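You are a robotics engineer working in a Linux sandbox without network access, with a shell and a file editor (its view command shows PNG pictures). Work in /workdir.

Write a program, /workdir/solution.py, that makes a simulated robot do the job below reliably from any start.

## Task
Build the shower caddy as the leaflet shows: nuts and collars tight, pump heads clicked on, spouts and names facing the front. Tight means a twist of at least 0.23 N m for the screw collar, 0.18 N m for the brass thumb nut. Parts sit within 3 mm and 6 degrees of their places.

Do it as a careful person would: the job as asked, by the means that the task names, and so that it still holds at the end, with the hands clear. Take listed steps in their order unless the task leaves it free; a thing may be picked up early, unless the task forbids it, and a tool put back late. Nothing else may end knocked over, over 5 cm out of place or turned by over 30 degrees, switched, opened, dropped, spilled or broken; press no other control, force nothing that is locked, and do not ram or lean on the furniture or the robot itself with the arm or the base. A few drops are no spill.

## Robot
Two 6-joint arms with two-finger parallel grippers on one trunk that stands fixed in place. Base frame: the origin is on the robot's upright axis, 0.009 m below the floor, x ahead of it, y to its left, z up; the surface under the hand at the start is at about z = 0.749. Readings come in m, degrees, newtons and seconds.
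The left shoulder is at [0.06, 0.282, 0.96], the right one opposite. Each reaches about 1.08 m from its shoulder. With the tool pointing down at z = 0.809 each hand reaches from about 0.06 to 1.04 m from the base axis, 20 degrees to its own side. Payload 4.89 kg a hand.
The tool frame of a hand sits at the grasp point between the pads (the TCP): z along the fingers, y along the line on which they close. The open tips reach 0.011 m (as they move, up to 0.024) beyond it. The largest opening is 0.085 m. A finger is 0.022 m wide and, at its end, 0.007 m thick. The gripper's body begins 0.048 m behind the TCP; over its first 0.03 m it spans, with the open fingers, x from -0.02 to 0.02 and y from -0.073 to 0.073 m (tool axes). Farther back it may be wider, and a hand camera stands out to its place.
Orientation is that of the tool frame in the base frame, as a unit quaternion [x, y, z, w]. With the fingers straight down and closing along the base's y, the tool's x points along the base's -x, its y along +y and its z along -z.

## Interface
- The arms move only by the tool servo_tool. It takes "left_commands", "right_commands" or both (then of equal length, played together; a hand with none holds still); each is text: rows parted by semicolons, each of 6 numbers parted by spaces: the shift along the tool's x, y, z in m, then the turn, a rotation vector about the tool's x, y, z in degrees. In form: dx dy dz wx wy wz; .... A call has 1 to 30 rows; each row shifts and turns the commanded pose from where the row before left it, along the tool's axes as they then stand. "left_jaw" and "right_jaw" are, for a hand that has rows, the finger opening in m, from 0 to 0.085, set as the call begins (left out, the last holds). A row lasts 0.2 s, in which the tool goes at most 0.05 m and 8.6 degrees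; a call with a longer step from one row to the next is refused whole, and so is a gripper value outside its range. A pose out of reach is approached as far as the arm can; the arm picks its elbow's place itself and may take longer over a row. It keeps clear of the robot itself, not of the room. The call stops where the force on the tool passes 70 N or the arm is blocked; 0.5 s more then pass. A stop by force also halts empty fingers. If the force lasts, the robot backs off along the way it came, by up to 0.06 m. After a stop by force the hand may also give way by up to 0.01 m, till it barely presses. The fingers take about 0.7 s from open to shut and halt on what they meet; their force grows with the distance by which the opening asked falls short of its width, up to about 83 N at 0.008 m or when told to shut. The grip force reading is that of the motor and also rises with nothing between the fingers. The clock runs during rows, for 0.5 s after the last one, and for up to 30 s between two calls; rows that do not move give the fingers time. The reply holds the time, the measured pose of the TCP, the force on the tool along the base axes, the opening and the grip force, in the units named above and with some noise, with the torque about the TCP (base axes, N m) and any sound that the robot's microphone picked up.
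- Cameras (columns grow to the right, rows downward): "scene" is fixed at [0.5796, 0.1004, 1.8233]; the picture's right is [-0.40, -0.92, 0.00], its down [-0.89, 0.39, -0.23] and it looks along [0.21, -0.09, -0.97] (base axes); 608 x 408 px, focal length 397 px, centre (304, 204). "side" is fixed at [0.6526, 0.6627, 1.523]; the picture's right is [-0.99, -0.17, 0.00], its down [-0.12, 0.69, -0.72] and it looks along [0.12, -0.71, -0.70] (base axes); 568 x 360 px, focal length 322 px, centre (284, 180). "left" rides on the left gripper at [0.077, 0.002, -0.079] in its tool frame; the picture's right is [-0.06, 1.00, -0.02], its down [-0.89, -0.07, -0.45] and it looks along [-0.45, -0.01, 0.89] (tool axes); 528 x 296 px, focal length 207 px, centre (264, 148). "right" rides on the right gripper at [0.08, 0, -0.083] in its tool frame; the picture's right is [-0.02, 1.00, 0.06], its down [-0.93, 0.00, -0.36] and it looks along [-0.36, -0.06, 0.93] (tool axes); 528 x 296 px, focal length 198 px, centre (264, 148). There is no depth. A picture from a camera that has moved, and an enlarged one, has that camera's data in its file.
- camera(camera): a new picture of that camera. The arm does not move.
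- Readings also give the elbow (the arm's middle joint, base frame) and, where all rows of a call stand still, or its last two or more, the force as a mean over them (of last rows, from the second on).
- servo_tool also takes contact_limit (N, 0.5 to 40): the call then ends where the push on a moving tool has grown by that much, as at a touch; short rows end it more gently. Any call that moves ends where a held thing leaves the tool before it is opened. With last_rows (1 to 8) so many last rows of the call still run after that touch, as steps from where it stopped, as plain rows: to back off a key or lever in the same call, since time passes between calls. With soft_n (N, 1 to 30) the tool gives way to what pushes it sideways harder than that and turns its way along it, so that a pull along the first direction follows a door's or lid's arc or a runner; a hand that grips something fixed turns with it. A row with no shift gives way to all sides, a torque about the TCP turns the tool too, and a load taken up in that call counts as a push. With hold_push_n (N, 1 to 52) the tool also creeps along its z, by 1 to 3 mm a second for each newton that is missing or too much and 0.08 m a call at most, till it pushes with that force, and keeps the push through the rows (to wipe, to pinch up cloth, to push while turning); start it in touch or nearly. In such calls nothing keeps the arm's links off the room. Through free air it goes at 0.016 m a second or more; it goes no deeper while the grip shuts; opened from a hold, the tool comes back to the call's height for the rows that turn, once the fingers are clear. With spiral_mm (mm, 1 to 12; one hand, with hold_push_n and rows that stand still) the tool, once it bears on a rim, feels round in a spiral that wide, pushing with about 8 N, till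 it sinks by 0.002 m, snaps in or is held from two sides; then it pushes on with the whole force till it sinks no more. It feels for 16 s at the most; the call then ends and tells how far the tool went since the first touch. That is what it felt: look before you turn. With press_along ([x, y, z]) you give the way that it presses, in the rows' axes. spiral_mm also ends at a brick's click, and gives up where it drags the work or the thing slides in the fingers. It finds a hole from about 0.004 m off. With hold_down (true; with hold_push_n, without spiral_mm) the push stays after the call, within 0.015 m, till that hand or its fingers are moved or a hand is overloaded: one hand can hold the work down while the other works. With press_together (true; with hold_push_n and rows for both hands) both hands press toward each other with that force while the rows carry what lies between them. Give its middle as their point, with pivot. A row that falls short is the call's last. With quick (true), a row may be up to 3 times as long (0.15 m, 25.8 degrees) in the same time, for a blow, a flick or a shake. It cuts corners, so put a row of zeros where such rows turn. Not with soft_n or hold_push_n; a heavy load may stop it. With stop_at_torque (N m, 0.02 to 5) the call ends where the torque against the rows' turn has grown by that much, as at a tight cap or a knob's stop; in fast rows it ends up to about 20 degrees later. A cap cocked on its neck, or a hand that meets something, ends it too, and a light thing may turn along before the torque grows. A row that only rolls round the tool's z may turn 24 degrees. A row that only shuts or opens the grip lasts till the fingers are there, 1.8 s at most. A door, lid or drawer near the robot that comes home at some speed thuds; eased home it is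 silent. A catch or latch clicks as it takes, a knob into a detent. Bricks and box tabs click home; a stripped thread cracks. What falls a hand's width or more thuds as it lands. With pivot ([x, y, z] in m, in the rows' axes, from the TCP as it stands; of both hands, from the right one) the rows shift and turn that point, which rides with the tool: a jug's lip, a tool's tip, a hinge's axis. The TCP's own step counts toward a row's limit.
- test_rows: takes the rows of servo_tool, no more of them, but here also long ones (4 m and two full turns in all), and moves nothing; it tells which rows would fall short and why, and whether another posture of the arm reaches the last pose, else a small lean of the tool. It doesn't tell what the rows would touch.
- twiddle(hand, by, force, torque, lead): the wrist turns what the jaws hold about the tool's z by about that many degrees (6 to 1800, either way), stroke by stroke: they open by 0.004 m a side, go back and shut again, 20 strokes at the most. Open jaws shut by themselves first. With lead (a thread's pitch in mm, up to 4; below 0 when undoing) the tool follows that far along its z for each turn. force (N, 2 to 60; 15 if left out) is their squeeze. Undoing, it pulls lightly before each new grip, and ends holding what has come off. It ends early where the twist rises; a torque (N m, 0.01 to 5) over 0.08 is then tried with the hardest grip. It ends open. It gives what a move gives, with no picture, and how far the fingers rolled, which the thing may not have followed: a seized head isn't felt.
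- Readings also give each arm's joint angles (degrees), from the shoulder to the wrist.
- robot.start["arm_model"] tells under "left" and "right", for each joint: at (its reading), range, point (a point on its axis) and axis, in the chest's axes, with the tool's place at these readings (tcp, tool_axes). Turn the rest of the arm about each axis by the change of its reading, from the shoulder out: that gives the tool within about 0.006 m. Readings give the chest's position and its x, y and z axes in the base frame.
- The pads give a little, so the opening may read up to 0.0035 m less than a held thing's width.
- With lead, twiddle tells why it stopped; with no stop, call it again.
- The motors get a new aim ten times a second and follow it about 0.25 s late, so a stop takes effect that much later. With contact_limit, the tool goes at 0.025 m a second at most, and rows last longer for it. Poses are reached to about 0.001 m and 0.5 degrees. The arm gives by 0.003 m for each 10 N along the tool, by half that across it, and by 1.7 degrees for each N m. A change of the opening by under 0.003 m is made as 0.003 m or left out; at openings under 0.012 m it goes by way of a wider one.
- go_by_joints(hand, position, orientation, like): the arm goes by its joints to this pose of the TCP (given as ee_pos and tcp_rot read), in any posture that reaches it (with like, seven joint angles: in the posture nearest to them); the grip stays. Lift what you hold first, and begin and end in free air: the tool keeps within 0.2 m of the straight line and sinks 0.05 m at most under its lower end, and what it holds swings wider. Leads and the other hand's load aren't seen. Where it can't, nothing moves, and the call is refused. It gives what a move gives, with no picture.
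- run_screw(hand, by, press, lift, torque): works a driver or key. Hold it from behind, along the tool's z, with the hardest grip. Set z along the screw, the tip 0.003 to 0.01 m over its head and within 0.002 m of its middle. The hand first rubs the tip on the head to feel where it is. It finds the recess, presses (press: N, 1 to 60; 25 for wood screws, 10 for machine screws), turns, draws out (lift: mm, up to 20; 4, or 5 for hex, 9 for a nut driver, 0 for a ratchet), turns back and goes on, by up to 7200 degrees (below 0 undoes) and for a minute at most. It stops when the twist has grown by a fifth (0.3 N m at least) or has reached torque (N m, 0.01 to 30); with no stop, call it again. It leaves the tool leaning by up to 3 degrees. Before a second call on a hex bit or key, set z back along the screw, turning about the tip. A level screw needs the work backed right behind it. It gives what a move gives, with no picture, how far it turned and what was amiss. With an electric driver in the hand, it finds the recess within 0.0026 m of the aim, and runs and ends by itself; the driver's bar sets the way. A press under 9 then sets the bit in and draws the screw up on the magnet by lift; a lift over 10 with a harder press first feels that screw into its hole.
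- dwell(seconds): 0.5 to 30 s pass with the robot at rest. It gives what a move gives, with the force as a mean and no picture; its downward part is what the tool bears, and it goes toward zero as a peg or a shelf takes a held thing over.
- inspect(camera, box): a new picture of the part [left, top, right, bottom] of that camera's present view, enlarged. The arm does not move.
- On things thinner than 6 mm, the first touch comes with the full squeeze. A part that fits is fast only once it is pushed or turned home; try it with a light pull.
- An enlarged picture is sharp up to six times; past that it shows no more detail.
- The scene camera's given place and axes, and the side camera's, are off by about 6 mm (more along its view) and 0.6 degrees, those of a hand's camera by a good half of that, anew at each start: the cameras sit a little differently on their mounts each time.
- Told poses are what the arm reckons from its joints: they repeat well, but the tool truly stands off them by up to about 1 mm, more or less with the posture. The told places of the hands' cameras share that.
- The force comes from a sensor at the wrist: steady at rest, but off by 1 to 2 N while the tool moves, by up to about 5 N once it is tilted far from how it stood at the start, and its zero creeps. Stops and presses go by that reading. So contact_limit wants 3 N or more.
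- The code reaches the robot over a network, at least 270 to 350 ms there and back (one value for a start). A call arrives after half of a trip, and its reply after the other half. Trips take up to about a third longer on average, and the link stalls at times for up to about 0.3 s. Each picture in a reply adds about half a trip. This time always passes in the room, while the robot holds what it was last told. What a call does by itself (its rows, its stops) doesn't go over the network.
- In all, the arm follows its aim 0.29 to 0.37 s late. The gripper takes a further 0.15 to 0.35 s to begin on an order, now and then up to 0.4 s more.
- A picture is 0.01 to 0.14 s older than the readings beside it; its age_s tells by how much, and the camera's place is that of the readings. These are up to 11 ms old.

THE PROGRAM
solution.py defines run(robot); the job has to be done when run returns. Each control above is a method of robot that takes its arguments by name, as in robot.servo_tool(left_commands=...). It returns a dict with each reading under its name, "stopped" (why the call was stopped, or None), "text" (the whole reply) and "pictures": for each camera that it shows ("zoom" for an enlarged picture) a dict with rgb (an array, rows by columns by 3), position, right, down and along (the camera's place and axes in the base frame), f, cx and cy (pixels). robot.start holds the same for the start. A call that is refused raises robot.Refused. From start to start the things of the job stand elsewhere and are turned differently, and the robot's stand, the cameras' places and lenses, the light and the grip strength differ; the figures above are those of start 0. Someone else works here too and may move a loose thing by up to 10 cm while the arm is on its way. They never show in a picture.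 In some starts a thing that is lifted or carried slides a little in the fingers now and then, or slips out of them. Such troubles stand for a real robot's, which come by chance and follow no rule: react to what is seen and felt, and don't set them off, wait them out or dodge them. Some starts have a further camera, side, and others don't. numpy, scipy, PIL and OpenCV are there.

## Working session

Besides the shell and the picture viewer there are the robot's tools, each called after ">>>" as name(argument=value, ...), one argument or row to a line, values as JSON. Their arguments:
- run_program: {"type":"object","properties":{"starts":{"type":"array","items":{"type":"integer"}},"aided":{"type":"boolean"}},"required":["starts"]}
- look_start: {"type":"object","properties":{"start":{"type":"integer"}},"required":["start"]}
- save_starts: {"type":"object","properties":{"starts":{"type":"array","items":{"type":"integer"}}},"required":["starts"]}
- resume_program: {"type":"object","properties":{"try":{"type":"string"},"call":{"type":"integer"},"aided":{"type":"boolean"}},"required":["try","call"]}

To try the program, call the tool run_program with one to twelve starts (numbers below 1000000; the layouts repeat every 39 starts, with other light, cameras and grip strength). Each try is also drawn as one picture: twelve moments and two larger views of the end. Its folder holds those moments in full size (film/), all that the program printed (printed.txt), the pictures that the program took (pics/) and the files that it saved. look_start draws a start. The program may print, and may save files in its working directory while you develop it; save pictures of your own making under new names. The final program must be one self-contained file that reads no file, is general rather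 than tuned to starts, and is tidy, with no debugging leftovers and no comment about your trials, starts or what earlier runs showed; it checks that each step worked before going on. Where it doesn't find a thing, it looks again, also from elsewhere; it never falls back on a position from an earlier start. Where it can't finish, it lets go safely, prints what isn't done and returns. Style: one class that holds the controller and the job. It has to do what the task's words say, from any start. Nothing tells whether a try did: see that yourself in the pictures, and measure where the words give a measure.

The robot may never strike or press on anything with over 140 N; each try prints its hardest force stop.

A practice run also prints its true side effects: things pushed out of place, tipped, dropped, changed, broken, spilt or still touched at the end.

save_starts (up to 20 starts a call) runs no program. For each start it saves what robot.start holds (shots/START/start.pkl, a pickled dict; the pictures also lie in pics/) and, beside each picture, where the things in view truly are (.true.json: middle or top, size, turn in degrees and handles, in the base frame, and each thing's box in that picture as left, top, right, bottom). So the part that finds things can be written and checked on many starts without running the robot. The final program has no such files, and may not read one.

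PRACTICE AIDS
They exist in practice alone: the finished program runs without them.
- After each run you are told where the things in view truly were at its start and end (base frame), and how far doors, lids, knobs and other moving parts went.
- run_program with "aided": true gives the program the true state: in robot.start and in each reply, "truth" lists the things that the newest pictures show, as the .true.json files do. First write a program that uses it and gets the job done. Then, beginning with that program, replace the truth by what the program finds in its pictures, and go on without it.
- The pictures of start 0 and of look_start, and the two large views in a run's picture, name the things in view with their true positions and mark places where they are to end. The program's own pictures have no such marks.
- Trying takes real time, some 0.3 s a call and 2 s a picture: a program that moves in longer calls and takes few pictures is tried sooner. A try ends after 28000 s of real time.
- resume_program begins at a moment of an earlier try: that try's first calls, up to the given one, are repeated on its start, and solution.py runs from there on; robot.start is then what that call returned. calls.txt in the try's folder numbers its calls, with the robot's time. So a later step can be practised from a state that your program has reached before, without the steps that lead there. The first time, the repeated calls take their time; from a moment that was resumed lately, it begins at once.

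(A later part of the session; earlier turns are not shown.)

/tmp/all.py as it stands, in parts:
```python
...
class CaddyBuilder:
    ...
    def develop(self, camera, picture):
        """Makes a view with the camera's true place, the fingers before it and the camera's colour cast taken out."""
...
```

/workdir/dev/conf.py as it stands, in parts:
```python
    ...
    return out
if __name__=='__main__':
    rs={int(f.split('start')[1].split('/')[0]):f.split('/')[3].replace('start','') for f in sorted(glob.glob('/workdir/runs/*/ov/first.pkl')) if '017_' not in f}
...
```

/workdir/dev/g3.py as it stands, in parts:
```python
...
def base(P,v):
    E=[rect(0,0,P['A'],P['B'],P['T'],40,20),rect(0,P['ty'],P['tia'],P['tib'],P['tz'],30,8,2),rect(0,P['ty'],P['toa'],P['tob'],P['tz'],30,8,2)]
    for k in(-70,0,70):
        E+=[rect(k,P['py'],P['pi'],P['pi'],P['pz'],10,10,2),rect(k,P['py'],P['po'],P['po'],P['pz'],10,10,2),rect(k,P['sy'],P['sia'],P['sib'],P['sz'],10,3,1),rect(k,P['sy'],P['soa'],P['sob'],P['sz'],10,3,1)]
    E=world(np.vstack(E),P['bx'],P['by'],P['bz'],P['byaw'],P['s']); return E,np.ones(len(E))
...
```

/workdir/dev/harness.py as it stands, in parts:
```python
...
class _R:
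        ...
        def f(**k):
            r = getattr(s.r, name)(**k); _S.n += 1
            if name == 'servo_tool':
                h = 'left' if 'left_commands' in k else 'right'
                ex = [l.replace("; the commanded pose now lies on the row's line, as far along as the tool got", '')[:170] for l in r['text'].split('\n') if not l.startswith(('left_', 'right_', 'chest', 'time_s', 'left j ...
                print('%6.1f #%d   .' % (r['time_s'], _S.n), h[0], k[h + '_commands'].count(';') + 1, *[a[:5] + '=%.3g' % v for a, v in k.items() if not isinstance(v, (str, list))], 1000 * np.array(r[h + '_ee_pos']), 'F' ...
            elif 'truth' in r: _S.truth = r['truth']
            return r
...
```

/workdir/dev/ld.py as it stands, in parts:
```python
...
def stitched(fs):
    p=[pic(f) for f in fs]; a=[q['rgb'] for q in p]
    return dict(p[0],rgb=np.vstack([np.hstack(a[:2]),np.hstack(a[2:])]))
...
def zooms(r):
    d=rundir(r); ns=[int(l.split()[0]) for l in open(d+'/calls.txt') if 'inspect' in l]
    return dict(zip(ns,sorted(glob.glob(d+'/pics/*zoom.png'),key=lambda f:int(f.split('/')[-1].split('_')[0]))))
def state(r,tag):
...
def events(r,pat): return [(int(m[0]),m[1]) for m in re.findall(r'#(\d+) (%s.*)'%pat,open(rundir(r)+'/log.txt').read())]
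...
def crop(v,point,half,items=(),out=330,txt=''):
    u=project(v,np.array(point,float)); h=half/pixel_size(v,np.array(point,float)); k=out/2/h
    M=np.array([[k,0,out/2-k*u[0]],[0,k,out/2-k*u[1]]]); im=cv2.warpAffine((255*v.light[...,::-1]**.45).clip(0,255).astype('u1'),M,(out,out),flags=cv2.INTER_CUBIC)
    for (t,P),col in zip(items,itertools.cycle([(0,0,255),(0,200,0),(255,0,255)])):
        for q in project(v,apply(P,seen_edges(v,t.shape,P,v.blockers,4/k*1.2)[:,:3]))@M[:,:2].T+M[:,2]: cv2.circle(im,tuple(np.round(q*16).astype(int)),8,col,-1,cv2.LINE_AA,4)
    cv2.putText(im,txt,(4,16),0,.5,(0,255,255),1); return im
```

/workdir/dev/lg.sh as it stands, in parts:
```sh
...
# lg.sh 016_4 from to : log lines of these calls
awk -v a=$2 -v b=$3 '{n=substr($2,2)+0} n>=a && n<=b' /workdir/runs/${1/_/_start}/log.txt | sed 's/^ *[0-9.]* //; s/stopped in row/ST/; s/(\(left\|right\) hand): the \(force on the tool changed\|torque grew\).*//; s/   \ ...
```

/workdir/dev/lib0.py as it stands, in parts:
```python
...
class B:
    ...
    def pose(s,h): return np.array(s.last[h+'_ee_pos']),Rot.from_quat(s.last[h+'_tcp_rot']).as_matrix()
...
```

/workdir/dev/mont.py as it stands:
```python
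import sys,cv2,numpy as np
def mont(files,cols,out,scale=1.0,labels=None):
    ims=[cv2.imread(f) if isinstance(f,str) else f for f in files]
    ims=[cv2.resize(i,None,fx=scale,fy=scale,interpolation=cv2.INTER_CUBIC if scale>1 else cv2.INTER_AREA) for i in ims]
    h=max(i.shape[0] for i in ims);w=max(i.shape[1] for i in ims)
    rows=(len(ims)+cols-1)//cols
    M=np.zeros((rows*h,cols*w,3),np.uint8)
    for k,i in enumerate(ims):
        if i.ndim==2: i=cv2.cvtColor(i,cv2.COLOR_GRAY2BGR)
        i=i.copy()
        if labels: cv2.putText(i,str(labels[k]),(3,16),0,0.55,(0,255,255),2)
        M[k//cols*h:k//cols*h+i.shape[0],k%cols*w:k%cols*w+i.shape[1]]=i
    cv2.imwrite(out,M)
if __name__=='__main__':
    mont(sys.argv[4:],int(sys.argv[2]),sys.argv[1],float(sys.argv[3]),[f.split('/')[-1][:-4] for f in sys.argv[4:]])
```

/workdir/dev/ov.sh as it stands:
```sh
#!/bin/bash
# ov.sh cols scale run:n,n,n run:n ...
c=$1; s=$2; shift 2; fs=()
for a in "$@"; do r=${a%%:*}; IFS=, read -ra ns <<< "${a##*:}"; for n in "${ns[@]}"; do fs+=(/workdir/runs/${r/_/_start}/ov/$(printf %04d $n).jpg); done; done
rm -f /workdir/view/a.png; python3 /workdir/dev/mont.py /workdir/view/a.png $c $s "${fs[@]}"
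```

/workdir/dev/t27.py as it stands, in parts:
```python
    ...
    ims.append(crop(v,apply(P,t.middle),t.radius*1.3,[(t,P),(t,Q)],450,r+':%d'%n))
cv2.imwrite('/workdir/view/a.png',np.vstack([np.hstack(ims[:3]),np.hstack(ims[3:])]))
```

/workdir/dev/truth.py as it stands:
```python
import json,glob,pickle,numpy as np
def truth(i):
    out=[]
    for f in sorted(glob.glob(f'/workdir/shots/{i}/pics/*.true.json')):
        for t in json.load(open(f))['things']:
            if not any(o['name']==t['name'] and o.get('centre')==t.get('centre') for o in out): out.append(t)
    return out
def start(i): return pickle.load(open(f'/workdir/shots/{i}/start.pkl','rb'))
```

>>> run_program(
  starts=[133,138,139,103,104,105,112,118],
)

```text
start 133: the program ran to its end; ended at 2724 s after 1466 calls; force stops 0; side effects: caddy rest tipped; caddy pump on the floor; caddy rest on the floor; picture: runs/036_start133/film.png
truly, at the start (base frame, m): caddy base middle [0.892, 0.145, 0.805], turned -89.0 degrees; green caddy bottle middle [0.754, 0.608, 0.801], turned 31.0 degrees; dip tube pump middle [0.925, -0.151, 0.821], turned 25.0 degrees; green name plate middle [0.835, -0.103, 0.756], turned -96.0 degrees; orange caddy bottle middle [0.88, 0.529, 0.801], turned 6.0 degrees; dip tube pump middle [0.94, -0.209, 0.821], turned 2.0 degrees; orange name plate middle [0.826, -0.192, 0.756], turned 84.0 degrees; pink caddy bottle middle [0.9, 0.428, 0.801], turned -58.0 degrees; dip tube pump middle [0.955, -0.266, 0.821], turned -146.0 degrees; pink name plate middle [0.816, -0.281, 0.756], turned -96.0 degrees; lock plate middle [0.737, 0.1, 0.75], turned -78.0 degrees; white drip tray middle [0.663, 0.096, 0.744], turned -81.0 degrees; screw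 collar middle [0.748, -0.138, 0.743], turned -106.0 degrees; pump head middle [0.781, 0.449, 0.745], turned 23.0 degrees; screw collar middle [0.701, 0.278, 0.743], turned 108.0 degrees; pump head middle [0.749, 0.326, 0.745], turned 119.0 degrees
truly, at the end (base frame, m): caddy base middle [0.866, 0.142, 0.805], turned -83.0 degrees; green caddy bottle middle [0.886, 0.22, 0.809], turned -173.0 degrees; dip tube pump middle [0.468, 0.153, 0.004], turned 171.0 degrees; green name plate middle [0.794, 0.209, 0.757], turned -83.0 degrees; orange caddy bottle middle [0.984, 0.153, 0.768], turned -175.0 degrees; dip tube pump middle [0.887, 0.22, 0.838], turned 78.0 degrees; orange name plate middle [0.804, 0.135, 0.757], turned -83.0 degrees; pink caddy bottle middle [0.906, 0.071, 0.809], turned -83.0 degrees; dip tube pump middle [0.89, 0.139, 0.814], turned -86.0 degrees; pink name plate middle [0.813, 0.06, 0.757], turned -83.0 degrees; lock plate middle [0.895, 0.145, 0.852], turned -83.0 degrees; white drip tray middle [0.839, 0.139, 0.752], turned -83.0 degrees; screw collar middle [0.748, -0.138, 0.743], turned -106.0 degrees; pump head middle [0.87, 0.218, 0.914], turned -83.0 degrees; screw collar middle [0.886, 0.22, 0.881], turned 96.0 degrees; pump head middle [0.753, 0.312, 0.742], turned 65.0 degrees
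Mishap: the tray has slipped out of the fingers
Mishap: the tray is not where it should be
Mishap: the tray was not gripped: the fingers met something beside it
Mishap: the bottle has slipped out of the fingers
Mishap: the bottle does not go in
Mishap: the bottle is not where it should be
Mishap: the bottle does not go in
Mishap: the plate has slipped out of the fingers
Mishap: the nut has slipped out of the fingers
Mishap: the pump has slipped out of the fingers
Mishap: the pump is not where it should be
Mishap: no pump is to be seen
Mishap: no pump is to be seen
Mishap: no pump is to be seen
Mishap: no pump is to be seen
Mishap: no pump is to be seen
Mishap: no pump is to be seen
Mishap: no pump is to be seen
Mishap: no pump is to be seen
Mishap: no pump is to be seen
Mishap: no pump is to be seen
Mishap: no pump is to be seen
Mishap: the name has slipped out of the fingers
The caddy is built.

start 138: the program ran to its end; ended at 1530 s after 735 calls; force stops 0; side effects: none; picture: runs/036_start138/film.png
truly, at the start (base frame, m): caddy base middle [1.005, 0.101, 0.792], turned 92.0 degrees; green caddy bottle middle [0.654, 0.506, 0.789], turned 180.0 degrees; dip tube pump middle [0.923, -0.129, 0.806], turned 120.0 degrees; green name plate middle [0.858, -0.323, 0.75], turned -81.0 degrees; orange caddy bottle middle [0.84, 0.517, 0.789], turned 70.0 degrees; dip tube pump middle [0.938, -0.178, 0.806], turned -74.0 degrees; orange name plate middle [0.835, -0.17, 0.75], turned 99.0 degrees; pink caddy bottle middle [0.958, 0.449, 0.789], turned 57.0 degrees; dip tube pump middle [0.952, -0.228, 0.806], turned 172.0 degrees; pink name plate middle [0.846, -0.247, 0.75], turned 99.0 degrees; lock plate middle [0.808, 0.004, 0.746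], turned 91.0 degrees; white drip tray middle [0.704, 0.111, 0.74], turned 90.0 degrees; screw collar middle [0.868, 0.342, 0.739], turned -112.0 degrees; pump head middle [0.777, 0.24, 0.741], turned -90.0 degrees; screw collar middle [0.779, 0.362, 0.739], turned -111.0 degrees; pump head middle [0.923, 0.397, 0.741], turned -147.0 degrees
truly, at the end (base frame, m): caddy base middle [0.925, 0.141, 0.792], turned -76.0 degrees; green caddy bottle middle [0.935, 0.21, 0.795], turned -166.0 degrees; dip tube pump middle [0.923, -0.129, 0.806], turned 120.0 degrees; green name plate middle [0.858, -0.323, 0.75], turned -81.0 degrees; orange caddy bottle middle [0.951, 0.147, 0.795], turned 103.0 degrees; dip tube pump middle [0.938, -0.178, 0.806], turned -74.0 degrees; orange name plate middle [0.835, -0.17, 0.75], turned 99.0 degrees; pink caddy bottle middle [0.966, 0.084, 0.795], turned 103.0 degrees; dip tube pump middle [0.952, -0.228, 0.806], turned 172.0 degrees; pink name plate middle [0.846, -0.247, 0.75], turned 99.0 degrees; lock plate middle [0.888, 0.11, 0.748], turned 103.0 degrees; white drip tray middle [0.845, 0.119, 0.74], turned 101.0 degrees; screw collar middle [0.773, 0.06, 0.739], turned -134.0 degrees; pump head middle [0.777, 0.24, 0.741], turned -90.0 degrees; screw collar middle [0.793, 0.347, 0.739], turned -114.0 degrees; pump head middle [0.879, 0.402, 0.739], turned -174.0 degrees
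Mishap: the collar has slipped out of the fingers
Mishap: the head has slipped out of the fingers
Mishap: the tray has slipped out of the fingers
Mishap: no tray is to be seen
Mishap: no hand can get at the tray
Mishap: the tray was not gripped: it is not between the fingers
Mishap: the tray was not gripped: it is not between the fingers
Mishap: the tray was not gripped: it is not between the fingers
Mishap: the bottle has slipped out of the fingers
Mishap: the plate has slipped out of the fingers
Mishap: no plate is to be seen
Mishap: no hand can get at the plate
Mishap: no hand can get at the plate
Mishap: no hand can get at the plate
Mishap: no hand can get at the plate
sist
    action(*arguments)
  File "solution.py", line 2084, in g
    try: r = f(s, *a, **k); return r
  File "solution.py", line 1999, in install
    self.deliver(step)
  File "solution.py", line 1971, in deliver
    picks, places = self.picks(thing), self.options(thing, self.seat(step), self.charts(thing), self.RELEASE)
  File "solution.py", line 1673, in seat
    pose, host = self.base.pose @ frame(self.scale * step.place), self.host(step)
  File "solution.py", line 1668, in host
    return min((thing for thing in self.known(step.host) if thing.seat or thing is self.base),
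               key=lambda thing: length(thing.pose[:2, 3] - place[:2]))
ValueError: min() iterable argument is empty

start 139: the program ran to its end; ended at 753 s after 406 calls; force stops 0; side effects: none; picture: runs/036_start139/film.png
truly, at the start (base frame, m): caddy base middle [0.904, -0.027, 0.808], turned -85.0 degrees; green caddy bottle middle [0.847, 0.265, 0.804], turned -4.0 degrees; dip tube pump middle [0.875, -0.252, 0.823], turned 88.0 degrees; green name plate middle [0.763, -0.348, 0.761], turned 75.0 degrees; orange caddy bottle middle [1.006, 0.228, 0.804], turned -12.0 degrees; dip tube pump middle [0.885, -0.309, 0.823], turned -134.0 degrees; orange name plate middle [0.719, -0.514, 0.761], turned 75.0 degrees; pink caddy bottle middle [0.74, 0.387, 0.804], turned 130.0 degrees; dip tube pump middle [0.895, -0.365, 0.823], turned 140.0 degrees; pink name plate middle [0.741, -0.431, 0.761], turned 75.0 degrees; lock plate middle [0.751, -0.095, 0.755], turned -84.0 degrees; white drip tray middle [0.652, -0.1, 0.75], turned -84.0 degrees; screw collar middle [0.894, 0.318, 0.748], turned -104.0 degrees; pump head middle [0.628, 0.075, 0.75], turned -126.0 degrees; screw collar middle [0.871, 0.158, 0.748], turned -49.0 degrees; pump head middle [0.783, 0.318, 0.75], turned -119.0 degrees
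truly, at the end (base frame, m): caddy base middle [0.869, -0.04, 0.808], turned -79.0 degrees; green caddy bottle middle [0.955, 0.02, 0.775], turned 75.0 degrees; dip tube pump middle [0.875, -0.252, 0.823], turned 88.0 degrees; green name plate middle [0.763, -0.348, 0.761], turned 75.0 degrees; orange caddy bottle middle [0.898, -0.034, 0.811], turned 11.0 degrees; dip tube pump middle [0.885, -0.309, 0.823], turned -134.0 degrees; orange name plate middle [0.719, -0.514, 0.761], turned 75.0 degrees; pink caddy bottle middle [0.912, -0.105, 0.811], turned 101.0 degrees; dip tube pump middle [0.895, -0.365, 0.823], turned 140.0 degrees; pink name plate middle [0.741, -0.431, 0.761], turned 75.0 degrees; lock plate middle [0.841, -0.044, 0.769], turned -77.0 degrees; white drip tray middle [0.843, -0.045, 0.757], turned -79.0 degrees; screw collar middle [0.894, 0.318, 0.748], turned -104.0 degrees; pump head middle [0.628, 0.075, 0.75], turned -126.0 degrees; screw collar middle [0.871, 0.158, 0.748], turned -49.0 degrees; pump head middle [0.783, 0.318, 0.75], turned -119.0 degrees
Mishap: the tray has slipped out of the fingers
Mishap: the bottle has slipped out of the fingers
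Mishap: the plate has slipped out of the fingers
Mishap: no plate is to be seen
Mishap: no plate is to be seen
Mishap: no plate is to be seen
Mishap: no plate is to be seen
Mishap: no plate is to be seen
sist
    action(*arguments)
  File "solution.py", line 2084, in g
    try: r = f(s, *a, **k); return r
  File "solution.py", line 1999, in install
    self.deliver(step)
  File "solution.py", line 1971, in deliver
    picks, places = self.picks(thing), self.options(thing, self.seat(step), self.charts(thing), self.RELEASE)
  File "solution.py", line 1673, in seat
    pose, host = self.base.pose @ frame(self.scale * step.place), self.host(step)
  File "solution.py", line 1668, in host
    return min((thing for thing in self.known(step.host) if thing.seat or thing is self.base),
               key=lambda thing: length(thing.pose[:2, 3] - place[:2]))
ValueError: min() iterable argument is empty

start 103: the program ran to its end; ended at 3959 s after 2184 calls; force stops 0; side effects: none; picture: runs/036_start103/film.png
truly, at the start (base frame, m): caddy base middle [0.957, 0.161, 0.792], turned -92.0 degrees; green caddy bottle middle [0.864, 0.542, 0.789], turned 40.0 degrees; dip tube pump middle [0.926, -0.162, 0.806], turned -120.0 degrees; green name plate middle [0.799, -0.166, 0.751], turned -84.0 degrees; orange caddy bottle middle [0.879, 0.367, 0.789], turned -38.0 degrees; dip tube pump middle [0.911, -0.211, 0.806], turned -29.0 degrees; orange name plate middle [0.807, -0.242, 0.751], turned 95.0 degrees; pink caddy bottle middle [0.965, 0.348, 0.789], turned -171.0 degrees; dip tube pump middle [0.897, -0.26, 0.806], turned -39.0 degrees; pink name plate middle [0.815, -0.319, 0.751], turned -84.0 degrees; lock plate middle [0.81, 0.027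, 0.748], turned 94.0 degrees; white drip tray middle [0.7, 0.106, 0.74], turned -84.0 degrees; screw collar middle [0.822, 0.247, 0.739], turned -97.0 degrees; pump head middle [0.753, 0.307, 0.741], turned -89.0 degrees; screw collar middle [0.741, -0.249, 0.739], turned -121.0 degrees; pump head middle [0.651, 0.37, 0.741], turned -92.0 degrees
truly, at the end (base frame, m): caddy base middle [0.924, 0.039, 0.792], turned -90.0 degrees; green caddy bottle middle [0.951, 0.104, 0.796], turned -91.0 degrees; dip tube pump middle [1.084, 0.081, 0.74], turned 97.0 degrees; green name plate middle [0.824, -0.038, 0.751], turned 1.0 degrees; orange caddy bottle middle [0.883, 0.365, 0.789], turned -32.0 degrees; dip tube pump middle [0.951, 0.104, 0.821], turned 20.0 degrees; orange name plate middle [0.871, 0.04, 0.752], turned -91.0 degrees; pink caddy bottle middle [0.95, -0.026, 0.796], turned 180.0 degrees; dip tube pump middle [0.95, -0.026, 0.821], turned -8.0 degrees; pink name plate middle [0.87, -0.025, 0.752], turned -90.0 degrees; lock plate middle [0.951, 0.039, 0.833], turned -91.0 degrees; white drip tray middle [0.84, 0.037, 0.74], turned -89.0 degrees; screw collar middle [0.915, 0.036, 0.751], turned -64.0 degrees; pump head middle [0.936, 0.104, 0.886], turned -90.0 degrees; screw collar middle [0.95, -0.026, 0.857], turned -112.0 degrees; pump head middle [0.935, -0.026, 0.886], turned -91.0 degrees
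Mishap: the tray has slipped out of the fingers
Mishap: no tray is to be seen
Mishap: no tray is to be seen
Mishap: no tray is to be seen
Mishap: no tray is to be seen
Mishap: no tray is to be seen
Mishap: the bottle has slipped out of the fingers
Mishap: the bottle does not go in
Mishap: the bottle does not go in
Mishap: the bottle does not go in
Mishap: the bottle does not go in
Mishap: the bottle does not go in
Mishap: the bottle does not go in
Mishap: the plate was not gripped: it is not between the fingers
Mishap: the plate was not gripped: it is not between the fingers
Mishap: the plate was not gripped: it is not between the fingers
Mishap: the plate has slipped out of the fingers
Mishap: the nut has slipped out of the fingers
Mishap: the pump has slipped out of the fingers
Mishap: the collar is not where it should be
Mishap: the collar has slipped out of the fingers
Mishap: the head has slipped out of the fingers
Mishap: the head was not gripped: it is not between the fingers
Mishap: the name has slipped out of the fingers
Mishap: no name is to be seen
Mishap: no name is to be seen
Mishap: no name is to be seen
Mishap: no name is to be seen
Mishap: no name is to be seen
The caddy is built.

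start 104: the program ran to its end; ended at 6423 s after 2791 calls; force stops 0; side effects: none; picture: runs/036_start104/film.png
truly, at the start (base frame, m): caddy base middle [0.841, -0.042, 0.812], turned -97.0 degrees; green caddy bottle middle [0.774, 0.447, 0.808], turned 105.0 degrees; dip tube pump middle [0.835, -0.256, 0.827], turned 97.0 degrees; green name plate middle [0.718, -0.258, 0.766], turned -94.0 degrees; orange caddy bottle middle [1.021, 0.404, 0.808], turned -143.0 degrees; dip tube pump middle [0.852, -0.309, 0.827], turned 26.0 degrees; orange name plate middle [0.712, -0.341, 0.766], turned 86.0 degrees; pink caddy bottle middle [0.878, 0.157, 0.808], turned 0.0 degrees; dip tube pump middle [0.869, -0.362, 0.827], turned -25.0 degrees; pink name plate middle [0.706, -0.425, 0.766], turned -94.0 degrees; lock plate middle [0.713, -0.002, 0.762], turned -99.0 degrees; white drip tray middle [0.632, -0.103, 0.755], turned -89.0 degrees; screw collar middle [0.617, -0.335, 0.754], turned -68.0 degrees; pump head middle [0.725, 0.186, 0.756], turned 7.0 degrees; screw collar middle [0.875, 0.312, 0.754], turned -58.0 degrees; pump head middle [0.732, 0.264, 0.756], turned -106.0 degrees
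truly, at the end (base frame, m): caddy base middle [0.84, -0.042, 0.812], turned -97.0 degrees; green caddy bottle middle [0.698, 0.529, 0.808], turned 119.0 degrees; dip tube pump middle [0.835, -0.256, 0.827], turned 97.0 degrees; green name plate middle [0.729, -0.065, 0.768], turned 80.0 degrees; orange caddy bottle middle [1.018, 0.304, 0.77], turned 83.0 degrees; dip tube pump middle [0.86, -0.116, 0.843], turned 30.0 degrees; orange name plate middle [0.759, -0.032, 0.748], turned -97.0 degrees; pink caddy bottle middle [0.86, -0.116, 0.815], turned -7.0 degrees; dip tube pump middle [0.87, -0.361, 0.827], turned -25.0 degrees; pink name plate middle [0.744, -0.114, 0.755], turned -117.0 degrees; lock plate middle [0.869, -0.045, 0.856], turned -97.0 degrees; white drip tray middle [0.623, -0.104, 0.755], turned -88.0 degrees; screw collar middle [0.617, -0.335, 0.754], turned -68.0 degrees; pump head middle [0.725, 0.186, 0.756], turned 7.0 degrees; screw collar middle [0.875, 0.312, 0.754], turned -58.0 degrees; pump head middle [0.732, 0.264, 0.756], turned -106.0 degrees
Mishap: the tray has slipped out of the fingers
Mishap: the tray was not gripped: it is not between the fingers
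Mishap: no tray is to be seen
Mishap: no tray is to be seen
Mishap: no tray is to be seen
Mishap: the tray was not gripped: it is not between the fingers
Mishap: the bottle has slipped out of the fingers
Mishap: the bottle sits askew
Mishap: no bottle is to be seen
Mishap: no bottle is to be seen
Mishap: no bottle is to be seen
Mishap: no bottle is to be seen
Mishap: no bottle is to be seen
Mishap: no bottle is to be seen
Mishap: no hand can get at the bottle
Mishap: no hand can get at the bottle
Mishap: no hand can get at the bottle
Mishap: no hand can get at the bottle
Mishap: no hand can get at the bottle
Mishap: no hand can get at the bottle
Mishap: the plate has slipped out of the fingers
Mishap: the nut is not where it should be
Mishap: the nut is not where it should be
Mishap: the nut is not where it should be
Mishap: the nut is not where it should be
Mishap: the nut was not gripped: it is not between the fingers
Mishap: the nut was not gripped: it is not between the fingers
Mishap: the nut does not go in
Mishap: the nut sits askew
Mishap: the nut sits askew
Mishap: the head was not gripped: it is not between the fingers
Mishap: the name has slipped out of the fingers
Mishap: no name is to be seen
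Mishap: the name is not where it should be
Mishap: the name is not where it should be
Mishap: the name is not where it should be
Mishap: the name is not where it should be
Mishap: the name is not where it should be
Mishap: the name is not where it should be
Mishap: the name was not gripped: it is not between the fingers
Mishap: the name was not gripped: it is not between the fingers
Mishap: the name was not gripped: it is not between the fingers
Mishap: the name was not gripped: it is not between the fingers
Mishap: the name is not where it should be
Mishap: the name was not gripped: it is not between the fingers
Mishap: the name was not gripped: it is not between the fingers
Mishap: the name was not gripped: it is not between the fingers
Mishap: the name was not gripped: it is not between the fingers
Mishap: the name was not gripped: it is not between the fingers
The caddy is built.

start 105: the program ran to its end; ended at 1991 s after 1072 calls; force stops 0; side effects: none; picture: runs/036_start105/film.png
truly, at the start (base frame, m): caddy base middle [0.875, -0.116, 0.808], turned -88.0 degrees; green caddy bottle middle [0.915, 0.107, 0.805], turned -123.0 degrees; dip tube pump middle [0.986, -0.346, 0.824], turned -116.0 degrees; green name plate middle [0.698, -0.49, 0.761], turned 79.0 degrees; orange caddy bottle middle [0.994, 0.115, 0.805], turned -161.0 degrees; dip tube pump middle [0.941, -0.383, 0.824], turned -84.0 degrees; orange name plate middle [0.73, -0.317, 0.761], turned 79.0 degrees; pink caddy bottle middle [0.873, 0.208, 0.805], turned -20.0 degrees; dip tube pump middle [0.896, -0.421, 0.824], turned -148.0 degrees; pink name plate middle [0.714, -0.403, 0.761], turned 79.0 degrees; lock plate middle [0.737, -0.057, 0.755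], turned -81.0 degrees; white drip tray middle [0.644, -0.202, 0.749], turned 86.0 degrees; screw collar middle [0.669, 0.206, 0.747], turned -74.0 degrees; pump head middle [0.749, 0.298, 0.75], turned 55.0 degrees; screw collar middle [0.633, -0.385, 0.747], turned -103.0 degrees; pump head middle [0.796, 0.104, 0.75], turned 57.0 degrees
truly, at the end (base frame, m): caddy base middle [0.875, -0.117, 0.808], turned -88.0 degrees; green caddy bottle middle [0.902, -0.042, 0.812], turned -178.0 degrees; dip tube pump middle [0.963, -0.233, 0.751], turned 136.0 degrees; green name plate middle [0.811, -0.044, 0.762], turned -89.0 degrees; orange caddy bottle middle [0.904, -0.116, 0.812], turned -178.0 degrees; dip tube pump middle [0.902, -0.042, 0.841], turned -104.0 degrees; orange name plate middle [0.813, -0.119, 0.762], turned -88.0 degrees; pink caddy bottle middle [0.907, -0.191, 0.812], turned -88.0 degrees; dip tube pump middle [0.904, -0.117, 0.841], turned -99.0 degrees; pink name plate middle [0.815, -0.193, 0.762], turned -89.0 degrees; lock plate middle [0.905, -0.117, 0.855], turned -89.0 degrees; white drip tray middle [0.849, -0.117, 0.756], turned 91.0 degrees; screw collar middle [0.902, -0.042, 0.883], turned -69.0 degrees; pump head middle [0.749, 0.298, 0.75], turned 55.0 degrees; screw collar middle [0.633, -0.385, 0.747], turned -103.0 degrees; pump head middle [0.885, -0.042, 0.915], turned -89.0 degrees
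Mishap: the tray has slipped out of the fingers
Mishap: the bottle has slipped out of the fingers
Mishap: the plate has slipped out of the fingers
Mishap: the nut has slipped out of the fingers
Mishap: the pump has slipped out of the fingers
Mishap: no hand can get at the pump
Mishap: no hand can get at the pump
Mishap: no hand can get at the pump
Mishap: no hand can get at the pump
Mishap: no hand can get at the pump
Mishap: no hand can get at the pump
Mishap: the collar has slipped out of the fingers
Mishap: the head has slipped out of the fingers
Mishap: the head has slipped out of the fingers
Mishap: the name has slipped out of the fingers
The caddy is built.

start 112: the program ran to its end; ended at 2727 s after 1294 calls; force stops 0; side effects: none; picture: runs/036_start112/film.png
truly, at the start (base frame, m): caddy base middle [0.871, -0.043, 0.797], turned -94.0 degrees; green caddy bottle middle [0.948, 0.231, 0.794], turned 82.0 degrees; dip tube pump middle [0.832, -0.347, 0.812], turned -113.0 degrees; green name plate middle [0.728, -0.373, 0.755], turned 84.0 degrees; orange caddy bottle middle [0.86, 0.182, 0.794], turned -150.0 degrees; dip tube pump middle [0.817, -0.397, 0.812], turned 172.0 degrees; orange name plate middle [0.738, -0.295, 0.755], turned -97.0 degrees; pink caddy bottle middle [1.051, 0.265, 0.794], turned 51.0 degrees; dip tube pump middle [0.803, -0.447, 0.812], turned 84.0 degrees; pink name plate middle [0.747, -0.218, 0.755], turned -97.0 degrees; lock plate middle [0.716, -0.029, 0.752], turned 71.0 degrees; white drip tray middle [0.636, -0.045, 0.745], turned -98.0 degrees; screw collar middle [0.625, -0.254, 0.743], turned -104.0 degrees; pump head middle [0.735, 0.162, 0.745], turned -9.0 degrees; screw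 collar middle [0.654, 0.186, 0.743], turned -100.0 degrees; pump head middle [0.84, 0.313, 0.745], turned -147.0 degrees
truly, at the end (base frame, m): caddy base middle [0.835, -0.041, 0.797], turned -104.0 degrees; green caddy bottle middle [0.949, 0.066, 0.771], turned 139.0 degrees; dip tube pump middle [0.86, -0.047, 0.827], turned -149.0 degrees; green name plate middle [0.797, 0.037, 0.756], turned -104.0 degrees; orange caddy bottle middle [0.86, -0.047, 0.801], turned 166.0 degrees; dip tube pump middle [0.844, -0.11, 0.827], turned -157.0 degrees; orange name plate middle [0.782, -0.027, 0.756], turned -104.0 degrees; pink caddy bottle middle [0.844, -0.111, 0.801], turned 76.0 degrees; dip tube pump middle [0.803, -0.447, 0.812], turned 84.0 degrees; pink name plate middle [0.765, -0.091, 0.756], turned -104.0 degrees; lock plate middle [0.861, -0.048, 0.839], turned 76.0 degrees; white drip tray middle [0.754, -0.023, 0.745], turned -106.0 degrees; screw collar middle [0.625, -0.254, 0.743], turned -104.0 degrees; pump head middle [0.845, -0.043, 0.893], turned -104.0 degrees; screw collar middle [0.86, -0.047, 0.862], turned -133.0 degrees; pump head middle [0.829, -0.107, 0.893], turned -104.0 degrees
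Mishap: the tray has slipped out of the fingers
Mishap: no hand can get at the tray
Mishap: no hand can get at the tray
Mishap: no hand can get at the tray
Mishap: no hand can get at the tray
Mishap: no hand can get at the tray
Mishap: the bottle has slipped out of the fingers
Mishap: no bottle is to be seen
Mishap: no bottle is to be seen
Mishap: no bottle is to be seen
Mishap: no bottle is to be seen
Mishap: no bottle is to be seen
Mishap: the bottle is not where it should be
Mishap: the plate has slipped out of the fingers
Mishap: the nut has slipped out of the fingers
Mishap: the nut was not gripped: it is not between the fingers
Mishap: the pump has slipped out of the fingers
Mishap: the collar has slipped out of the fingers
Mishap: the head has slipped out of the fingers
Mishap: the name has slipped out of the fingers
The caddy is built.

start 118: the program ran to its end; ended at 1778 s after 798 calls; force stops 0; side effects: none; picture: runs/036_start118/film.png
truly, at the start (base frame, m): caddy base middle [0.853, -0.026, 0.796], turned -79.0 degrees; green caddy bottle middle [0.888, 0.196, 0.793], turned -168.0 degrees; dip tube pump middle [0.841, -0.292, 0.811], turned 19.0 degrees; green name plate middle [0.699, -0.241, 0.751], turned -109.0 degrees; orange caddy bottle middle [0.973, 0.316, 0.793], turned 60.0 degrees; dip tube pump middle [0.801, -0.329, 0.811], turned 1.0 degrees; orange name plate middle [0.644, -0.397, 0.751], turned -109.0 degrees; pink caddy bottle middle [0.845, 0.292, 0.793], turned -79.0 degrees; dip tube pump middle [0.76, -0.367, 0.811], turned 175.0 degrees; pink name plate middle [0.667, -0.331, 0.751], turned 72.0 degrees; lock plate middle [0.723, 0.028, 0.746], turned -86.0 degrees; white drip tray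 middle [0.635, 0.064, 0.741], turned -89.0 degrees; screw collar middle [0.781, 0.249, 0.739], turned -102.0 degrees; pump head middle [0.651, 0.234, 0.741], turned -82.0 degrees; screw collar middle [0.752, 0.318, 0.739], turned -107.0 degrees; pump head middle [0.686, 0.343, 0.741], turned -140.0 degrees
truly, at the end (base frame, m): caddy base middle [0.853, -0.026, 0.796], turned -79.0 degrees; green caddy bottle middle [0.867, 0.048, 0.8], turned -168.0 degrees; dip tube pump middle [0.841, -0.292, 0.811], turned 19.0 degrees; green name plate middle [0.699, -0.241, 0.751], turned -109.0 degrees; orange caddy bottle middle [0.881, -0.021, 0.8], turned 101.0 degrees; dip tube pump middle [0.801, -0.329, 0.811], turned 1.0 degrees; pink caddy bottle middle [0.894, -0.089, 0.8], turned -79.0 degrees; dip tube pump middle [0.76, -0.367, 0.811], turned 175.0 degrees; lock plate middle [0.823, -0.022, 0.748], turned -76.0 degrees; white drip tray middle [0.763, -0.03, 0.746], turned -75.0 degrees; screw collar middle [0.781, 0.249, 0.739], turned -102.0 degrees; pump head middle [0.651, 0.234, 0.741], turned -82.0 degrees; screw collar middle [0.752, 0.318, 0.739], turned -107.0 degrees; pump head middle [0.686, 0.343, 0.741], turned -140.0 degrees; screw collar middle [0.735, 0.389, 0.739], turned -101.0 degrees; pump head middle [0.828, 0.421, 0.741], turned -73.0 degrees
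Mishap: the tray has slipped out of the fingers
Mishap: the tray was not gripped: it is not between the fingers
Mishap: no tray is to be seen
Mishap: the tray was not gripped: the fingers met something beside it
Mishap: no tray is to be seen
Mishap: the tray was not gripped: the fingers met something beside it
Mishap: the bottle has slipped out of the fingers
Mishap: no hand can get at the bottle
Mishap: no hand can get at the bottle
Mishap: no hand can get at the bottle
Mishap: the plate has slipped out of the fingers
Mishap: no plate is to be seen
Mishap: no plate is to be seen
Mishap: no plate is to be seen
Mishap: no hand can get at the plate
Mishap: no hand can get at the plate
sist
    action(*arguments)
  File "solution.py", line 2084, in g
    try: r = f(s, *a, **k); return r
  File "solution.py", line 1999, in install
    self.deliver(step)
  File "solution.py", line 1971, in deliver
    picks, places = self.picks(thing), self.options(thing, self.seat(step), self.charts(thing), self.RELEASE)
  File "solution.py", line 1673, in seat
    pose, host = self.base.pose @ frame(self.scale * step.place), self.host(step)
  File "solution.py", line 1668, in host
    return min((thing for thing in self.known(step.host) if thing.seat or thing is self.base),
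               key=lambda thing: length(thing.pose[:2, 3] - place[:2]))
ValueError: min() iterable argument is empty
```

```bash
cd /workdir/dev; cat > dr.py <<'E'
from ld import *
def drops(name,runs='036'):
    for d in sorted(glob.glob('/workdir/runs/%s_start*'%runs)):
        r=d.split('/')[-1].replace('_start','_'); pres=sorted(int(f[-8:-4]) for f in glob.glob(d+'/ov/pre*.pkl'))
        for n,e in events(r,'DROP '+name):
            p=[k for k in pres if k>=n]
            if p: yield r,p[0],e
def tiles(ims,cols):
    ims=list(ims); ims+=[0*ims[0]]*(-len(ims)%cols)
    cv2.imwrite('/workdir/view/a.png',np.vstack([np.hstack(ims[i:i+cols]) for i in range(0,len(ims),cols)]))
def scene(r,n,k=6):
    c=state(r,'pre%04d'%n); z=zooms(r); fs=[z[k] for k in sorted(z) if k>n][:28]
    return c,c.develop((['left','right']*3+['scene'])[k],stitched(fs[4*k:4*k+4]))
if __name__=='__main__':
    ims=[]
    for r,n,e in drops(*sys.argv[1:3]):
        print(r,n,e); c,v=scene(r,n); ims.append(crop(v,c.base.pose[:3,3],200,[],380,'%s:%d'%(r,n)))
    tiles(ims,4)
E
python3 dr.py tray
```

```text
036_103 56 DROP tray [812.9  53.5 765.2] h-88.8 t0.3
036_104 132 DROP tray [726.5 -43.3 789.2] h-95.7 t0.1
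036_105 44 DROP tray [ 739.6 -147.1  775.2] h-89.8 t0.2
036_112 57 DROP tray [737.9 -33.8 770.2] h-100.9 t0.3
036_118 44 DROP tray [745.  -25.1 764.5] h-80.7 t0.4
036_133 56 DROP tray [746.4 120.4 769.2] h-81.7 t0.3
036_138 166 DROP tray [841.6 119.7 764.3] h-76.1 t0.3
036_139 57 DROP tray [731.6 -73.2 774.2] h-81.1 t0.2
```

View /workdir/view/a.png

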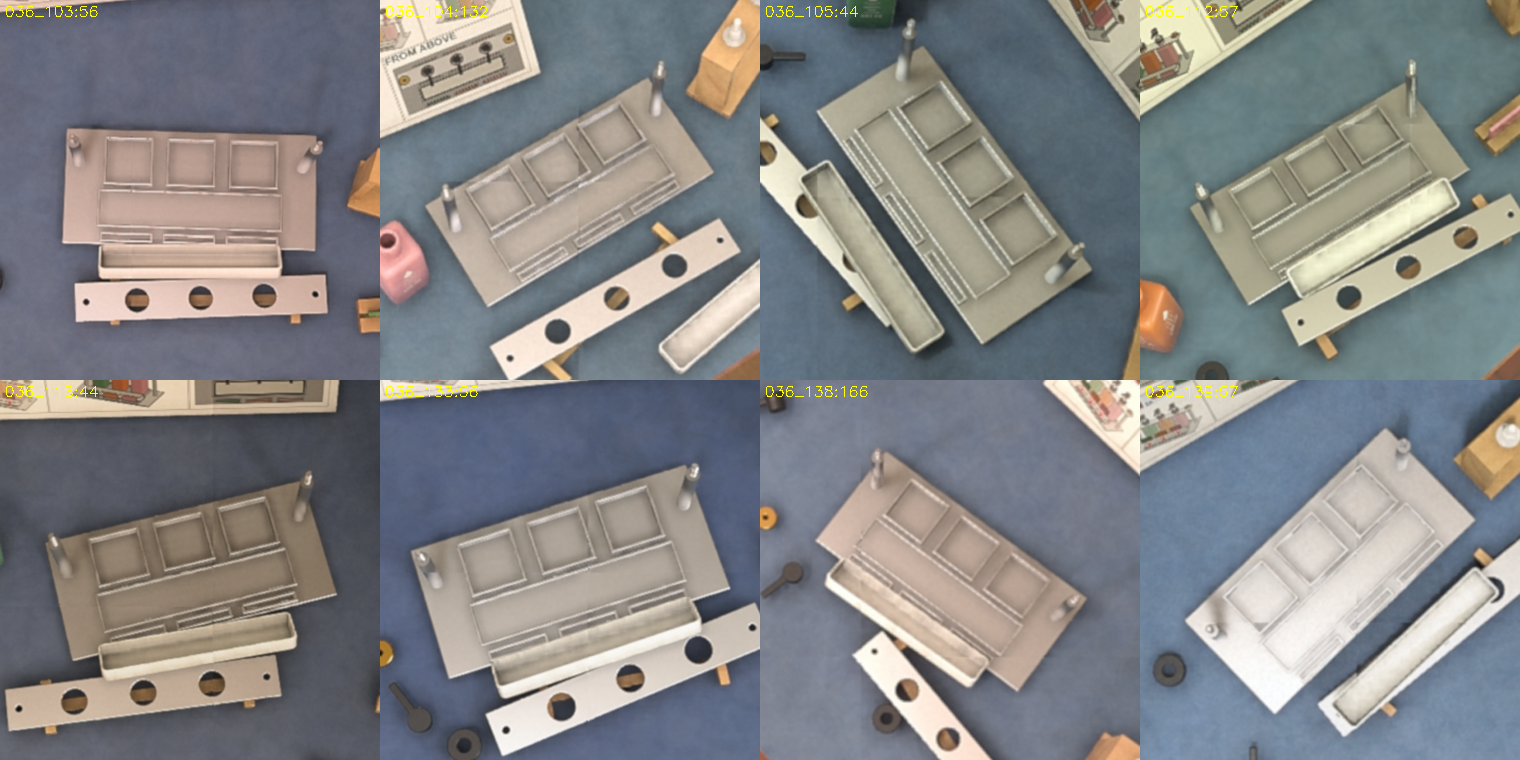

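```bash
cd /workdir/dev; for r in 103 104 118 138; do echo "== $r"; awk '/DROP tray/{f=1} /STEP bottle/{f=0} f' ../runs/036_start$r/log.txt | grep -E -B1 "DROP|EXAM|HOVER|fit tray|!!!" | grep -v "^--" | grep -E "DROP|EXAM|HOVER|fit tray|!!!|left_=0.0[0-3]|right=0.0[0-3]" | sed 's/^ *[0-9.]* //; s/  */ /g' | cut -c1-150 | head -13; done
```

```text
== 103
#53 DROP tray [812.9 53.5 765.2] h-88.8 t0.3
#54 !!! insert RuntimeError('the tray has slipped out of the fingers')
#92 EXAM tray [854.8 39.4 730.4] h95.5 t4.0 -> None [92, 90]
#96 EXAM tray [857.9 40. 747.4] h91.7 t6.3 -> None [96, 94]
#96 !!! install RuntimeError('no tray is to be seen')
#134 EXAM tray [855.5 39.3 730.4] h96.1 t1.2 -> None [134, 132]
#138 EXAM tray [828.1 40.3 743.7] h90.7 t15.0 -> None [138, 136]
#142 EXAM tray [858.1 39.1 747.1] h91.7 t6.7 -> None [142, 140]
#142 !!! install RuntimeError('no tray is to be seen')
#176 !!! install RuntimeError('no tray is to be seen')
#212 EXAM tray [857.8 40.3 746.6] h91.6 t5.5 -> None [212, 210]
#216 EXAM tray [824.6 41.9 747.4] h90.2 t4.8 -> None [216, 214]
#216 !!! install RuntimeError('no tray is to be seen')
== 104
#129 DROP tray [726.5 -43.3 789.2] h-95.7 t0.1
#130 !!! insert RuntimeError('the tray has slipped out of the fingers')
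#168 EXAM tray [ 644.8 -102. 756.6] h80.2 t5.2 -> tray 0.88 [ 628.7 -103.7 753.3] h91.2 t0.8 [168, 166]
#172 EXAM pump [ 869.2 -365.6 757.4] h0.0 t2.0 -> pump 0.57 [ 869.2 -361.4 759.9] h-0.1 t0.2 [172, 170]
#177 EXAM head [745.1 304.4 777.4] h-19.4 t172.7 -> head 0.54 [739.6 307.6 776.7] h11.7 t176.1 [177, 175]
#182 EXAM collar [ 610.3 -226.1 756.3] h-0.1 t4.3 -> collar 0.55 [ 606.2 -235.1 752.4] h-0.0 t0.7 [182, 180]
#187 EXAM nut [806.8 361.1 755.7] h-1.8 t13.5 -> nut 0.78 [806.7 365.5 747.3] h-1.4 t6.9 [187, 185]
#192 EXAM nut [ 700.4 -317.9 789.1] h89.6 t92.8 -> None [192, 190]
#196 EXAM nut [ 706.2 -352.2 766.7] h65.7 t97.1 -> None [196, 194]
#201 EXAM nut [1124.8 354.8 778. ] h-112.5 t89.6 -> None [201, 199]
#206 EXAM nut [ 689.7 -230. 772. ] h76.7 t46.2 -> None [206, 204]
#206 HOVER tray light [ 628.7 -103.7 753.3] h91.2 t0.8 right tilt 0 closing 90 270 at [ 0. 0. 15.6] cost 8
#210 fit tray light 0.91 [ 631.2 -108.4 753.2] h91.2 t3.3 moved [ 2.9 -4.8 -0.2] [ 0.2 2.5 -0. ] [210, 208]
== 118
#41 DROP tray [745. -25.1 764.5] h-80.7 t0.4
#42 !!! insert RuntimeError('the tray has slipped out of the fingers')
#80 EXAM tray [770. -28.5 747.3] h96.1 t3.4 -> tray 0.47 [769.6 -28.2 746.7] h96.3 t4.2 [80, 78]
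#80 HOVER tray light [769.6 -28.2 746.7] h96.3 t4.2 right tilt 0 closing 90 270 at [ 0. 0. 15.9] cost 8
#84 fit tray light 0.74 [769.9 -30.5 747.1] h97.1 t3.8 moved [ 0.2 -2.1 0.4] [-0.8 -0.2 0.8] [84, 82]
#87 fit tray light 0.81 [767.6 -28.8 747.1] h97.2 t2.7 moved [-2.5 1.6 0. ] [ 0.5 -1.2 0.1] [87]
#88 . r 1 right=0.0311 [772.5 -30.1 781.6] F [0.1 0.3 0.2] T -0.03 0.01 0.01 gap 31.1 0 e57 s-79
#88 !!! take RuntimeError('the tray was not gripped: it is not between the fingers')
#126 EXAM tray [771.9 -27.5 743. ] h94.1 t10.0 -> None [126, 124]
#126 !!! install RuntimeError('no tray is to be seen')
#164 EXAM tray [771.9 -27.4 742.7] h93.9 t9.1 -> tray 0.46 [770.5 -27.7 740. ] h98.1 t11.8 [164, 162]
#164 HOVER tray light [770.5 -27.7 740. ] h98.1 t11.8 left tilt -5 closing 270 90 at [ 0. 0. 15.9] cost 16
#169 fit tray light 0.77 [773.8 -26.2 738.9] h99.0 t15.7 moved [ 2.7 1.3 -1.3] [ 0.9 -3.9 0.8] [169, 167]
== 138
#163 DROP tray [841.6 119.7 764.3] h-76.1 t0.3
#164 !!! insert RuntimeError('the tray has slipped out of the fingers')
#202 EXAM tray [852.5 125.6 738. ] h105.6 t17.9 -> None [202, 200]
#206 EXAM tray [841.4 142.2 740.7] h104.6 t6.8 -> None [206, 204]
#206 !!! install RuntimeError('no tray is to be seen')
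#244 EXAM tray [852.6 125.9 745.1] h105.6 t29.3 -> tray 0.45 [851.7 126.7 742.7] h105.6 t25.2 [244, 242]
#244 !!! install RuntimeError('no hand can get at the tray')
#282 EXAM tray [852.4 125.7 737.9] h105.5 t16.2 -> tray 0.45 [852.8 125.5 739.2] h105.4 t17.3 [282, 280]
#282 HOVER tray light [852.8 125.5 739.2] h105.4 t17.3 left tilt 0 closing 270 90 at [37.1 0. 14.8] cost 31
#286 fit tray light 0.69 [853.7 125.1 740.7] h105.4 t19.8 moved [ 0.6 -0.5 1.3] [ 0.3 -2.5 -0. ] [286, 284]
#289 fit tray light 0.54 [852.9 125.5 740.7] h104.9 t21.1 moved [-1. 0.5 -0. ] [-0.4 -1.3 -0.6] [289]
#290 . l 1 left_=0.0276 [831. 159.3 770.7] F [-3.9 0.3 0.4] T -0.2 -0.05 -0.08 gap 27.6 1 e78 s-65
#290 !!! take RuntimeError('the tray was not gripped: it is not between the fingers')
```

```bash
cd /workdir/dev; head -5 ../runs/036_start104/log.txt | cut -c1-250; grep -E "LOOK|EXAM" ../runs/036_start104/log.txt | head -12 | cut -c1-200; ./ov.sh 3 0.8 036_103:92,138 036_118:84,87 036_138:286 036_104:210
```

```text
   2.8 #1   . l 10 left_=0.085 right=0.085 [ 659.5  170.2 1079.5] F [-0.3  0.2  0.9] T -0.06 -0.04 0.02 gap 85.2 0 e68 s10
   9.9 #10   . l 12 left_=0.085 right=0.085 [ 780.9  479.7 1050.5] F [-0.2 -0.2  0.3] T 0.01 -0.02 0.01 gap 85.2 0 e60 s-64
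  16.9 #19   . l 11 left_=0.085 right=0.085 [ 519.1  520.5 1099.6] F [ 0.8  0.1 -0.2] T -0.03 0.12 0.0 gap 85.2 0 e101 s-44
  23.0 #28   . l 7 left_=0.085 right=0.085 [ 420.4  600.3 1100.4] F [-0.2 -0.1 -0.1] T 0.02 -0.02 0.01 gap 85.2 0 e109 s-46
  59.0 #33   . l 16 left_=0.085 right=0.085 [ 661.   170.4 1080.6] F [-0.5  0.3  0. ] T -0.07 -0.06 0.03 gap 85.2 0 e67 s10
 118.3 #68 EXAM pump [ 835.6 -258.9  759.8] h-0.2 t0.4 -> pump 0.57 [ 834.4 -256.3  759.8] h-0.2 t0.1 [68, 66]
 130.6 #72 EXAM pump [ 849.7 -310.9  763.5] h0.3 t1.5 -> pump 0.74 [ 851.5 -309.1  759.7] h0.2 t0.4 [72, 70]
 139.8 #76 EXAM pump [ 823.7 -241.1  769.7] h0.2 t2.8 -> pump 0.90 [ 867.6 -361.6  761.2] h-0.0 t0.4 [76, 74]
 183.3 #81 EXAM collar [869.8 306.6 756.4] h0.8 t1.5 -> collar 0.73 [874.4 311.7 746.2] h1.0 t0.5 [81, 79]
 197.7 #85 EXAM head [746.2 255.  773.3] h-122.0 t176.6 -> head 0.57 [741.4 258.9 773. ] h-87.0 t175.5 [85, 83]
 220.8 #90 EXAM collar [ 610.2 -225.2  757. ] h-0.2 t3.7 -> None [90, 88]
 237.1 #94 EXAM collar [ 613.1 -342.1  755.2] h1.1 t2.5 -> collar 0.70 [ 614.5 -335.3  749. ] h1.1 t0.3 [94, 92]
 250.5 #98 EXAM collar [ 615.3 -318.9  761.6] h-0.5 t3.6 -> head 0.55 [ 609.7 -250.1  757.3] h-107.9 t24.1 [98, 96]
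 283.0 #102 EXAM nut [ 715.9 -339.6  780.3] h-106.9 t105.2 -> None [102, 100]
 326.6 #107 EXAM nut [1116.9  358.6  766.8] h1.0 t6.4 -> None [107, 105]
 338.1 #111 EXAM nut [1133.8  351.7  769.6] h-112.9 t91.4 -> None [111, 109]
 354.1 #116 EXAM nut [ 810.4 -219.9  784. ] h75.2 t91.0 -> None [116, 114]
```

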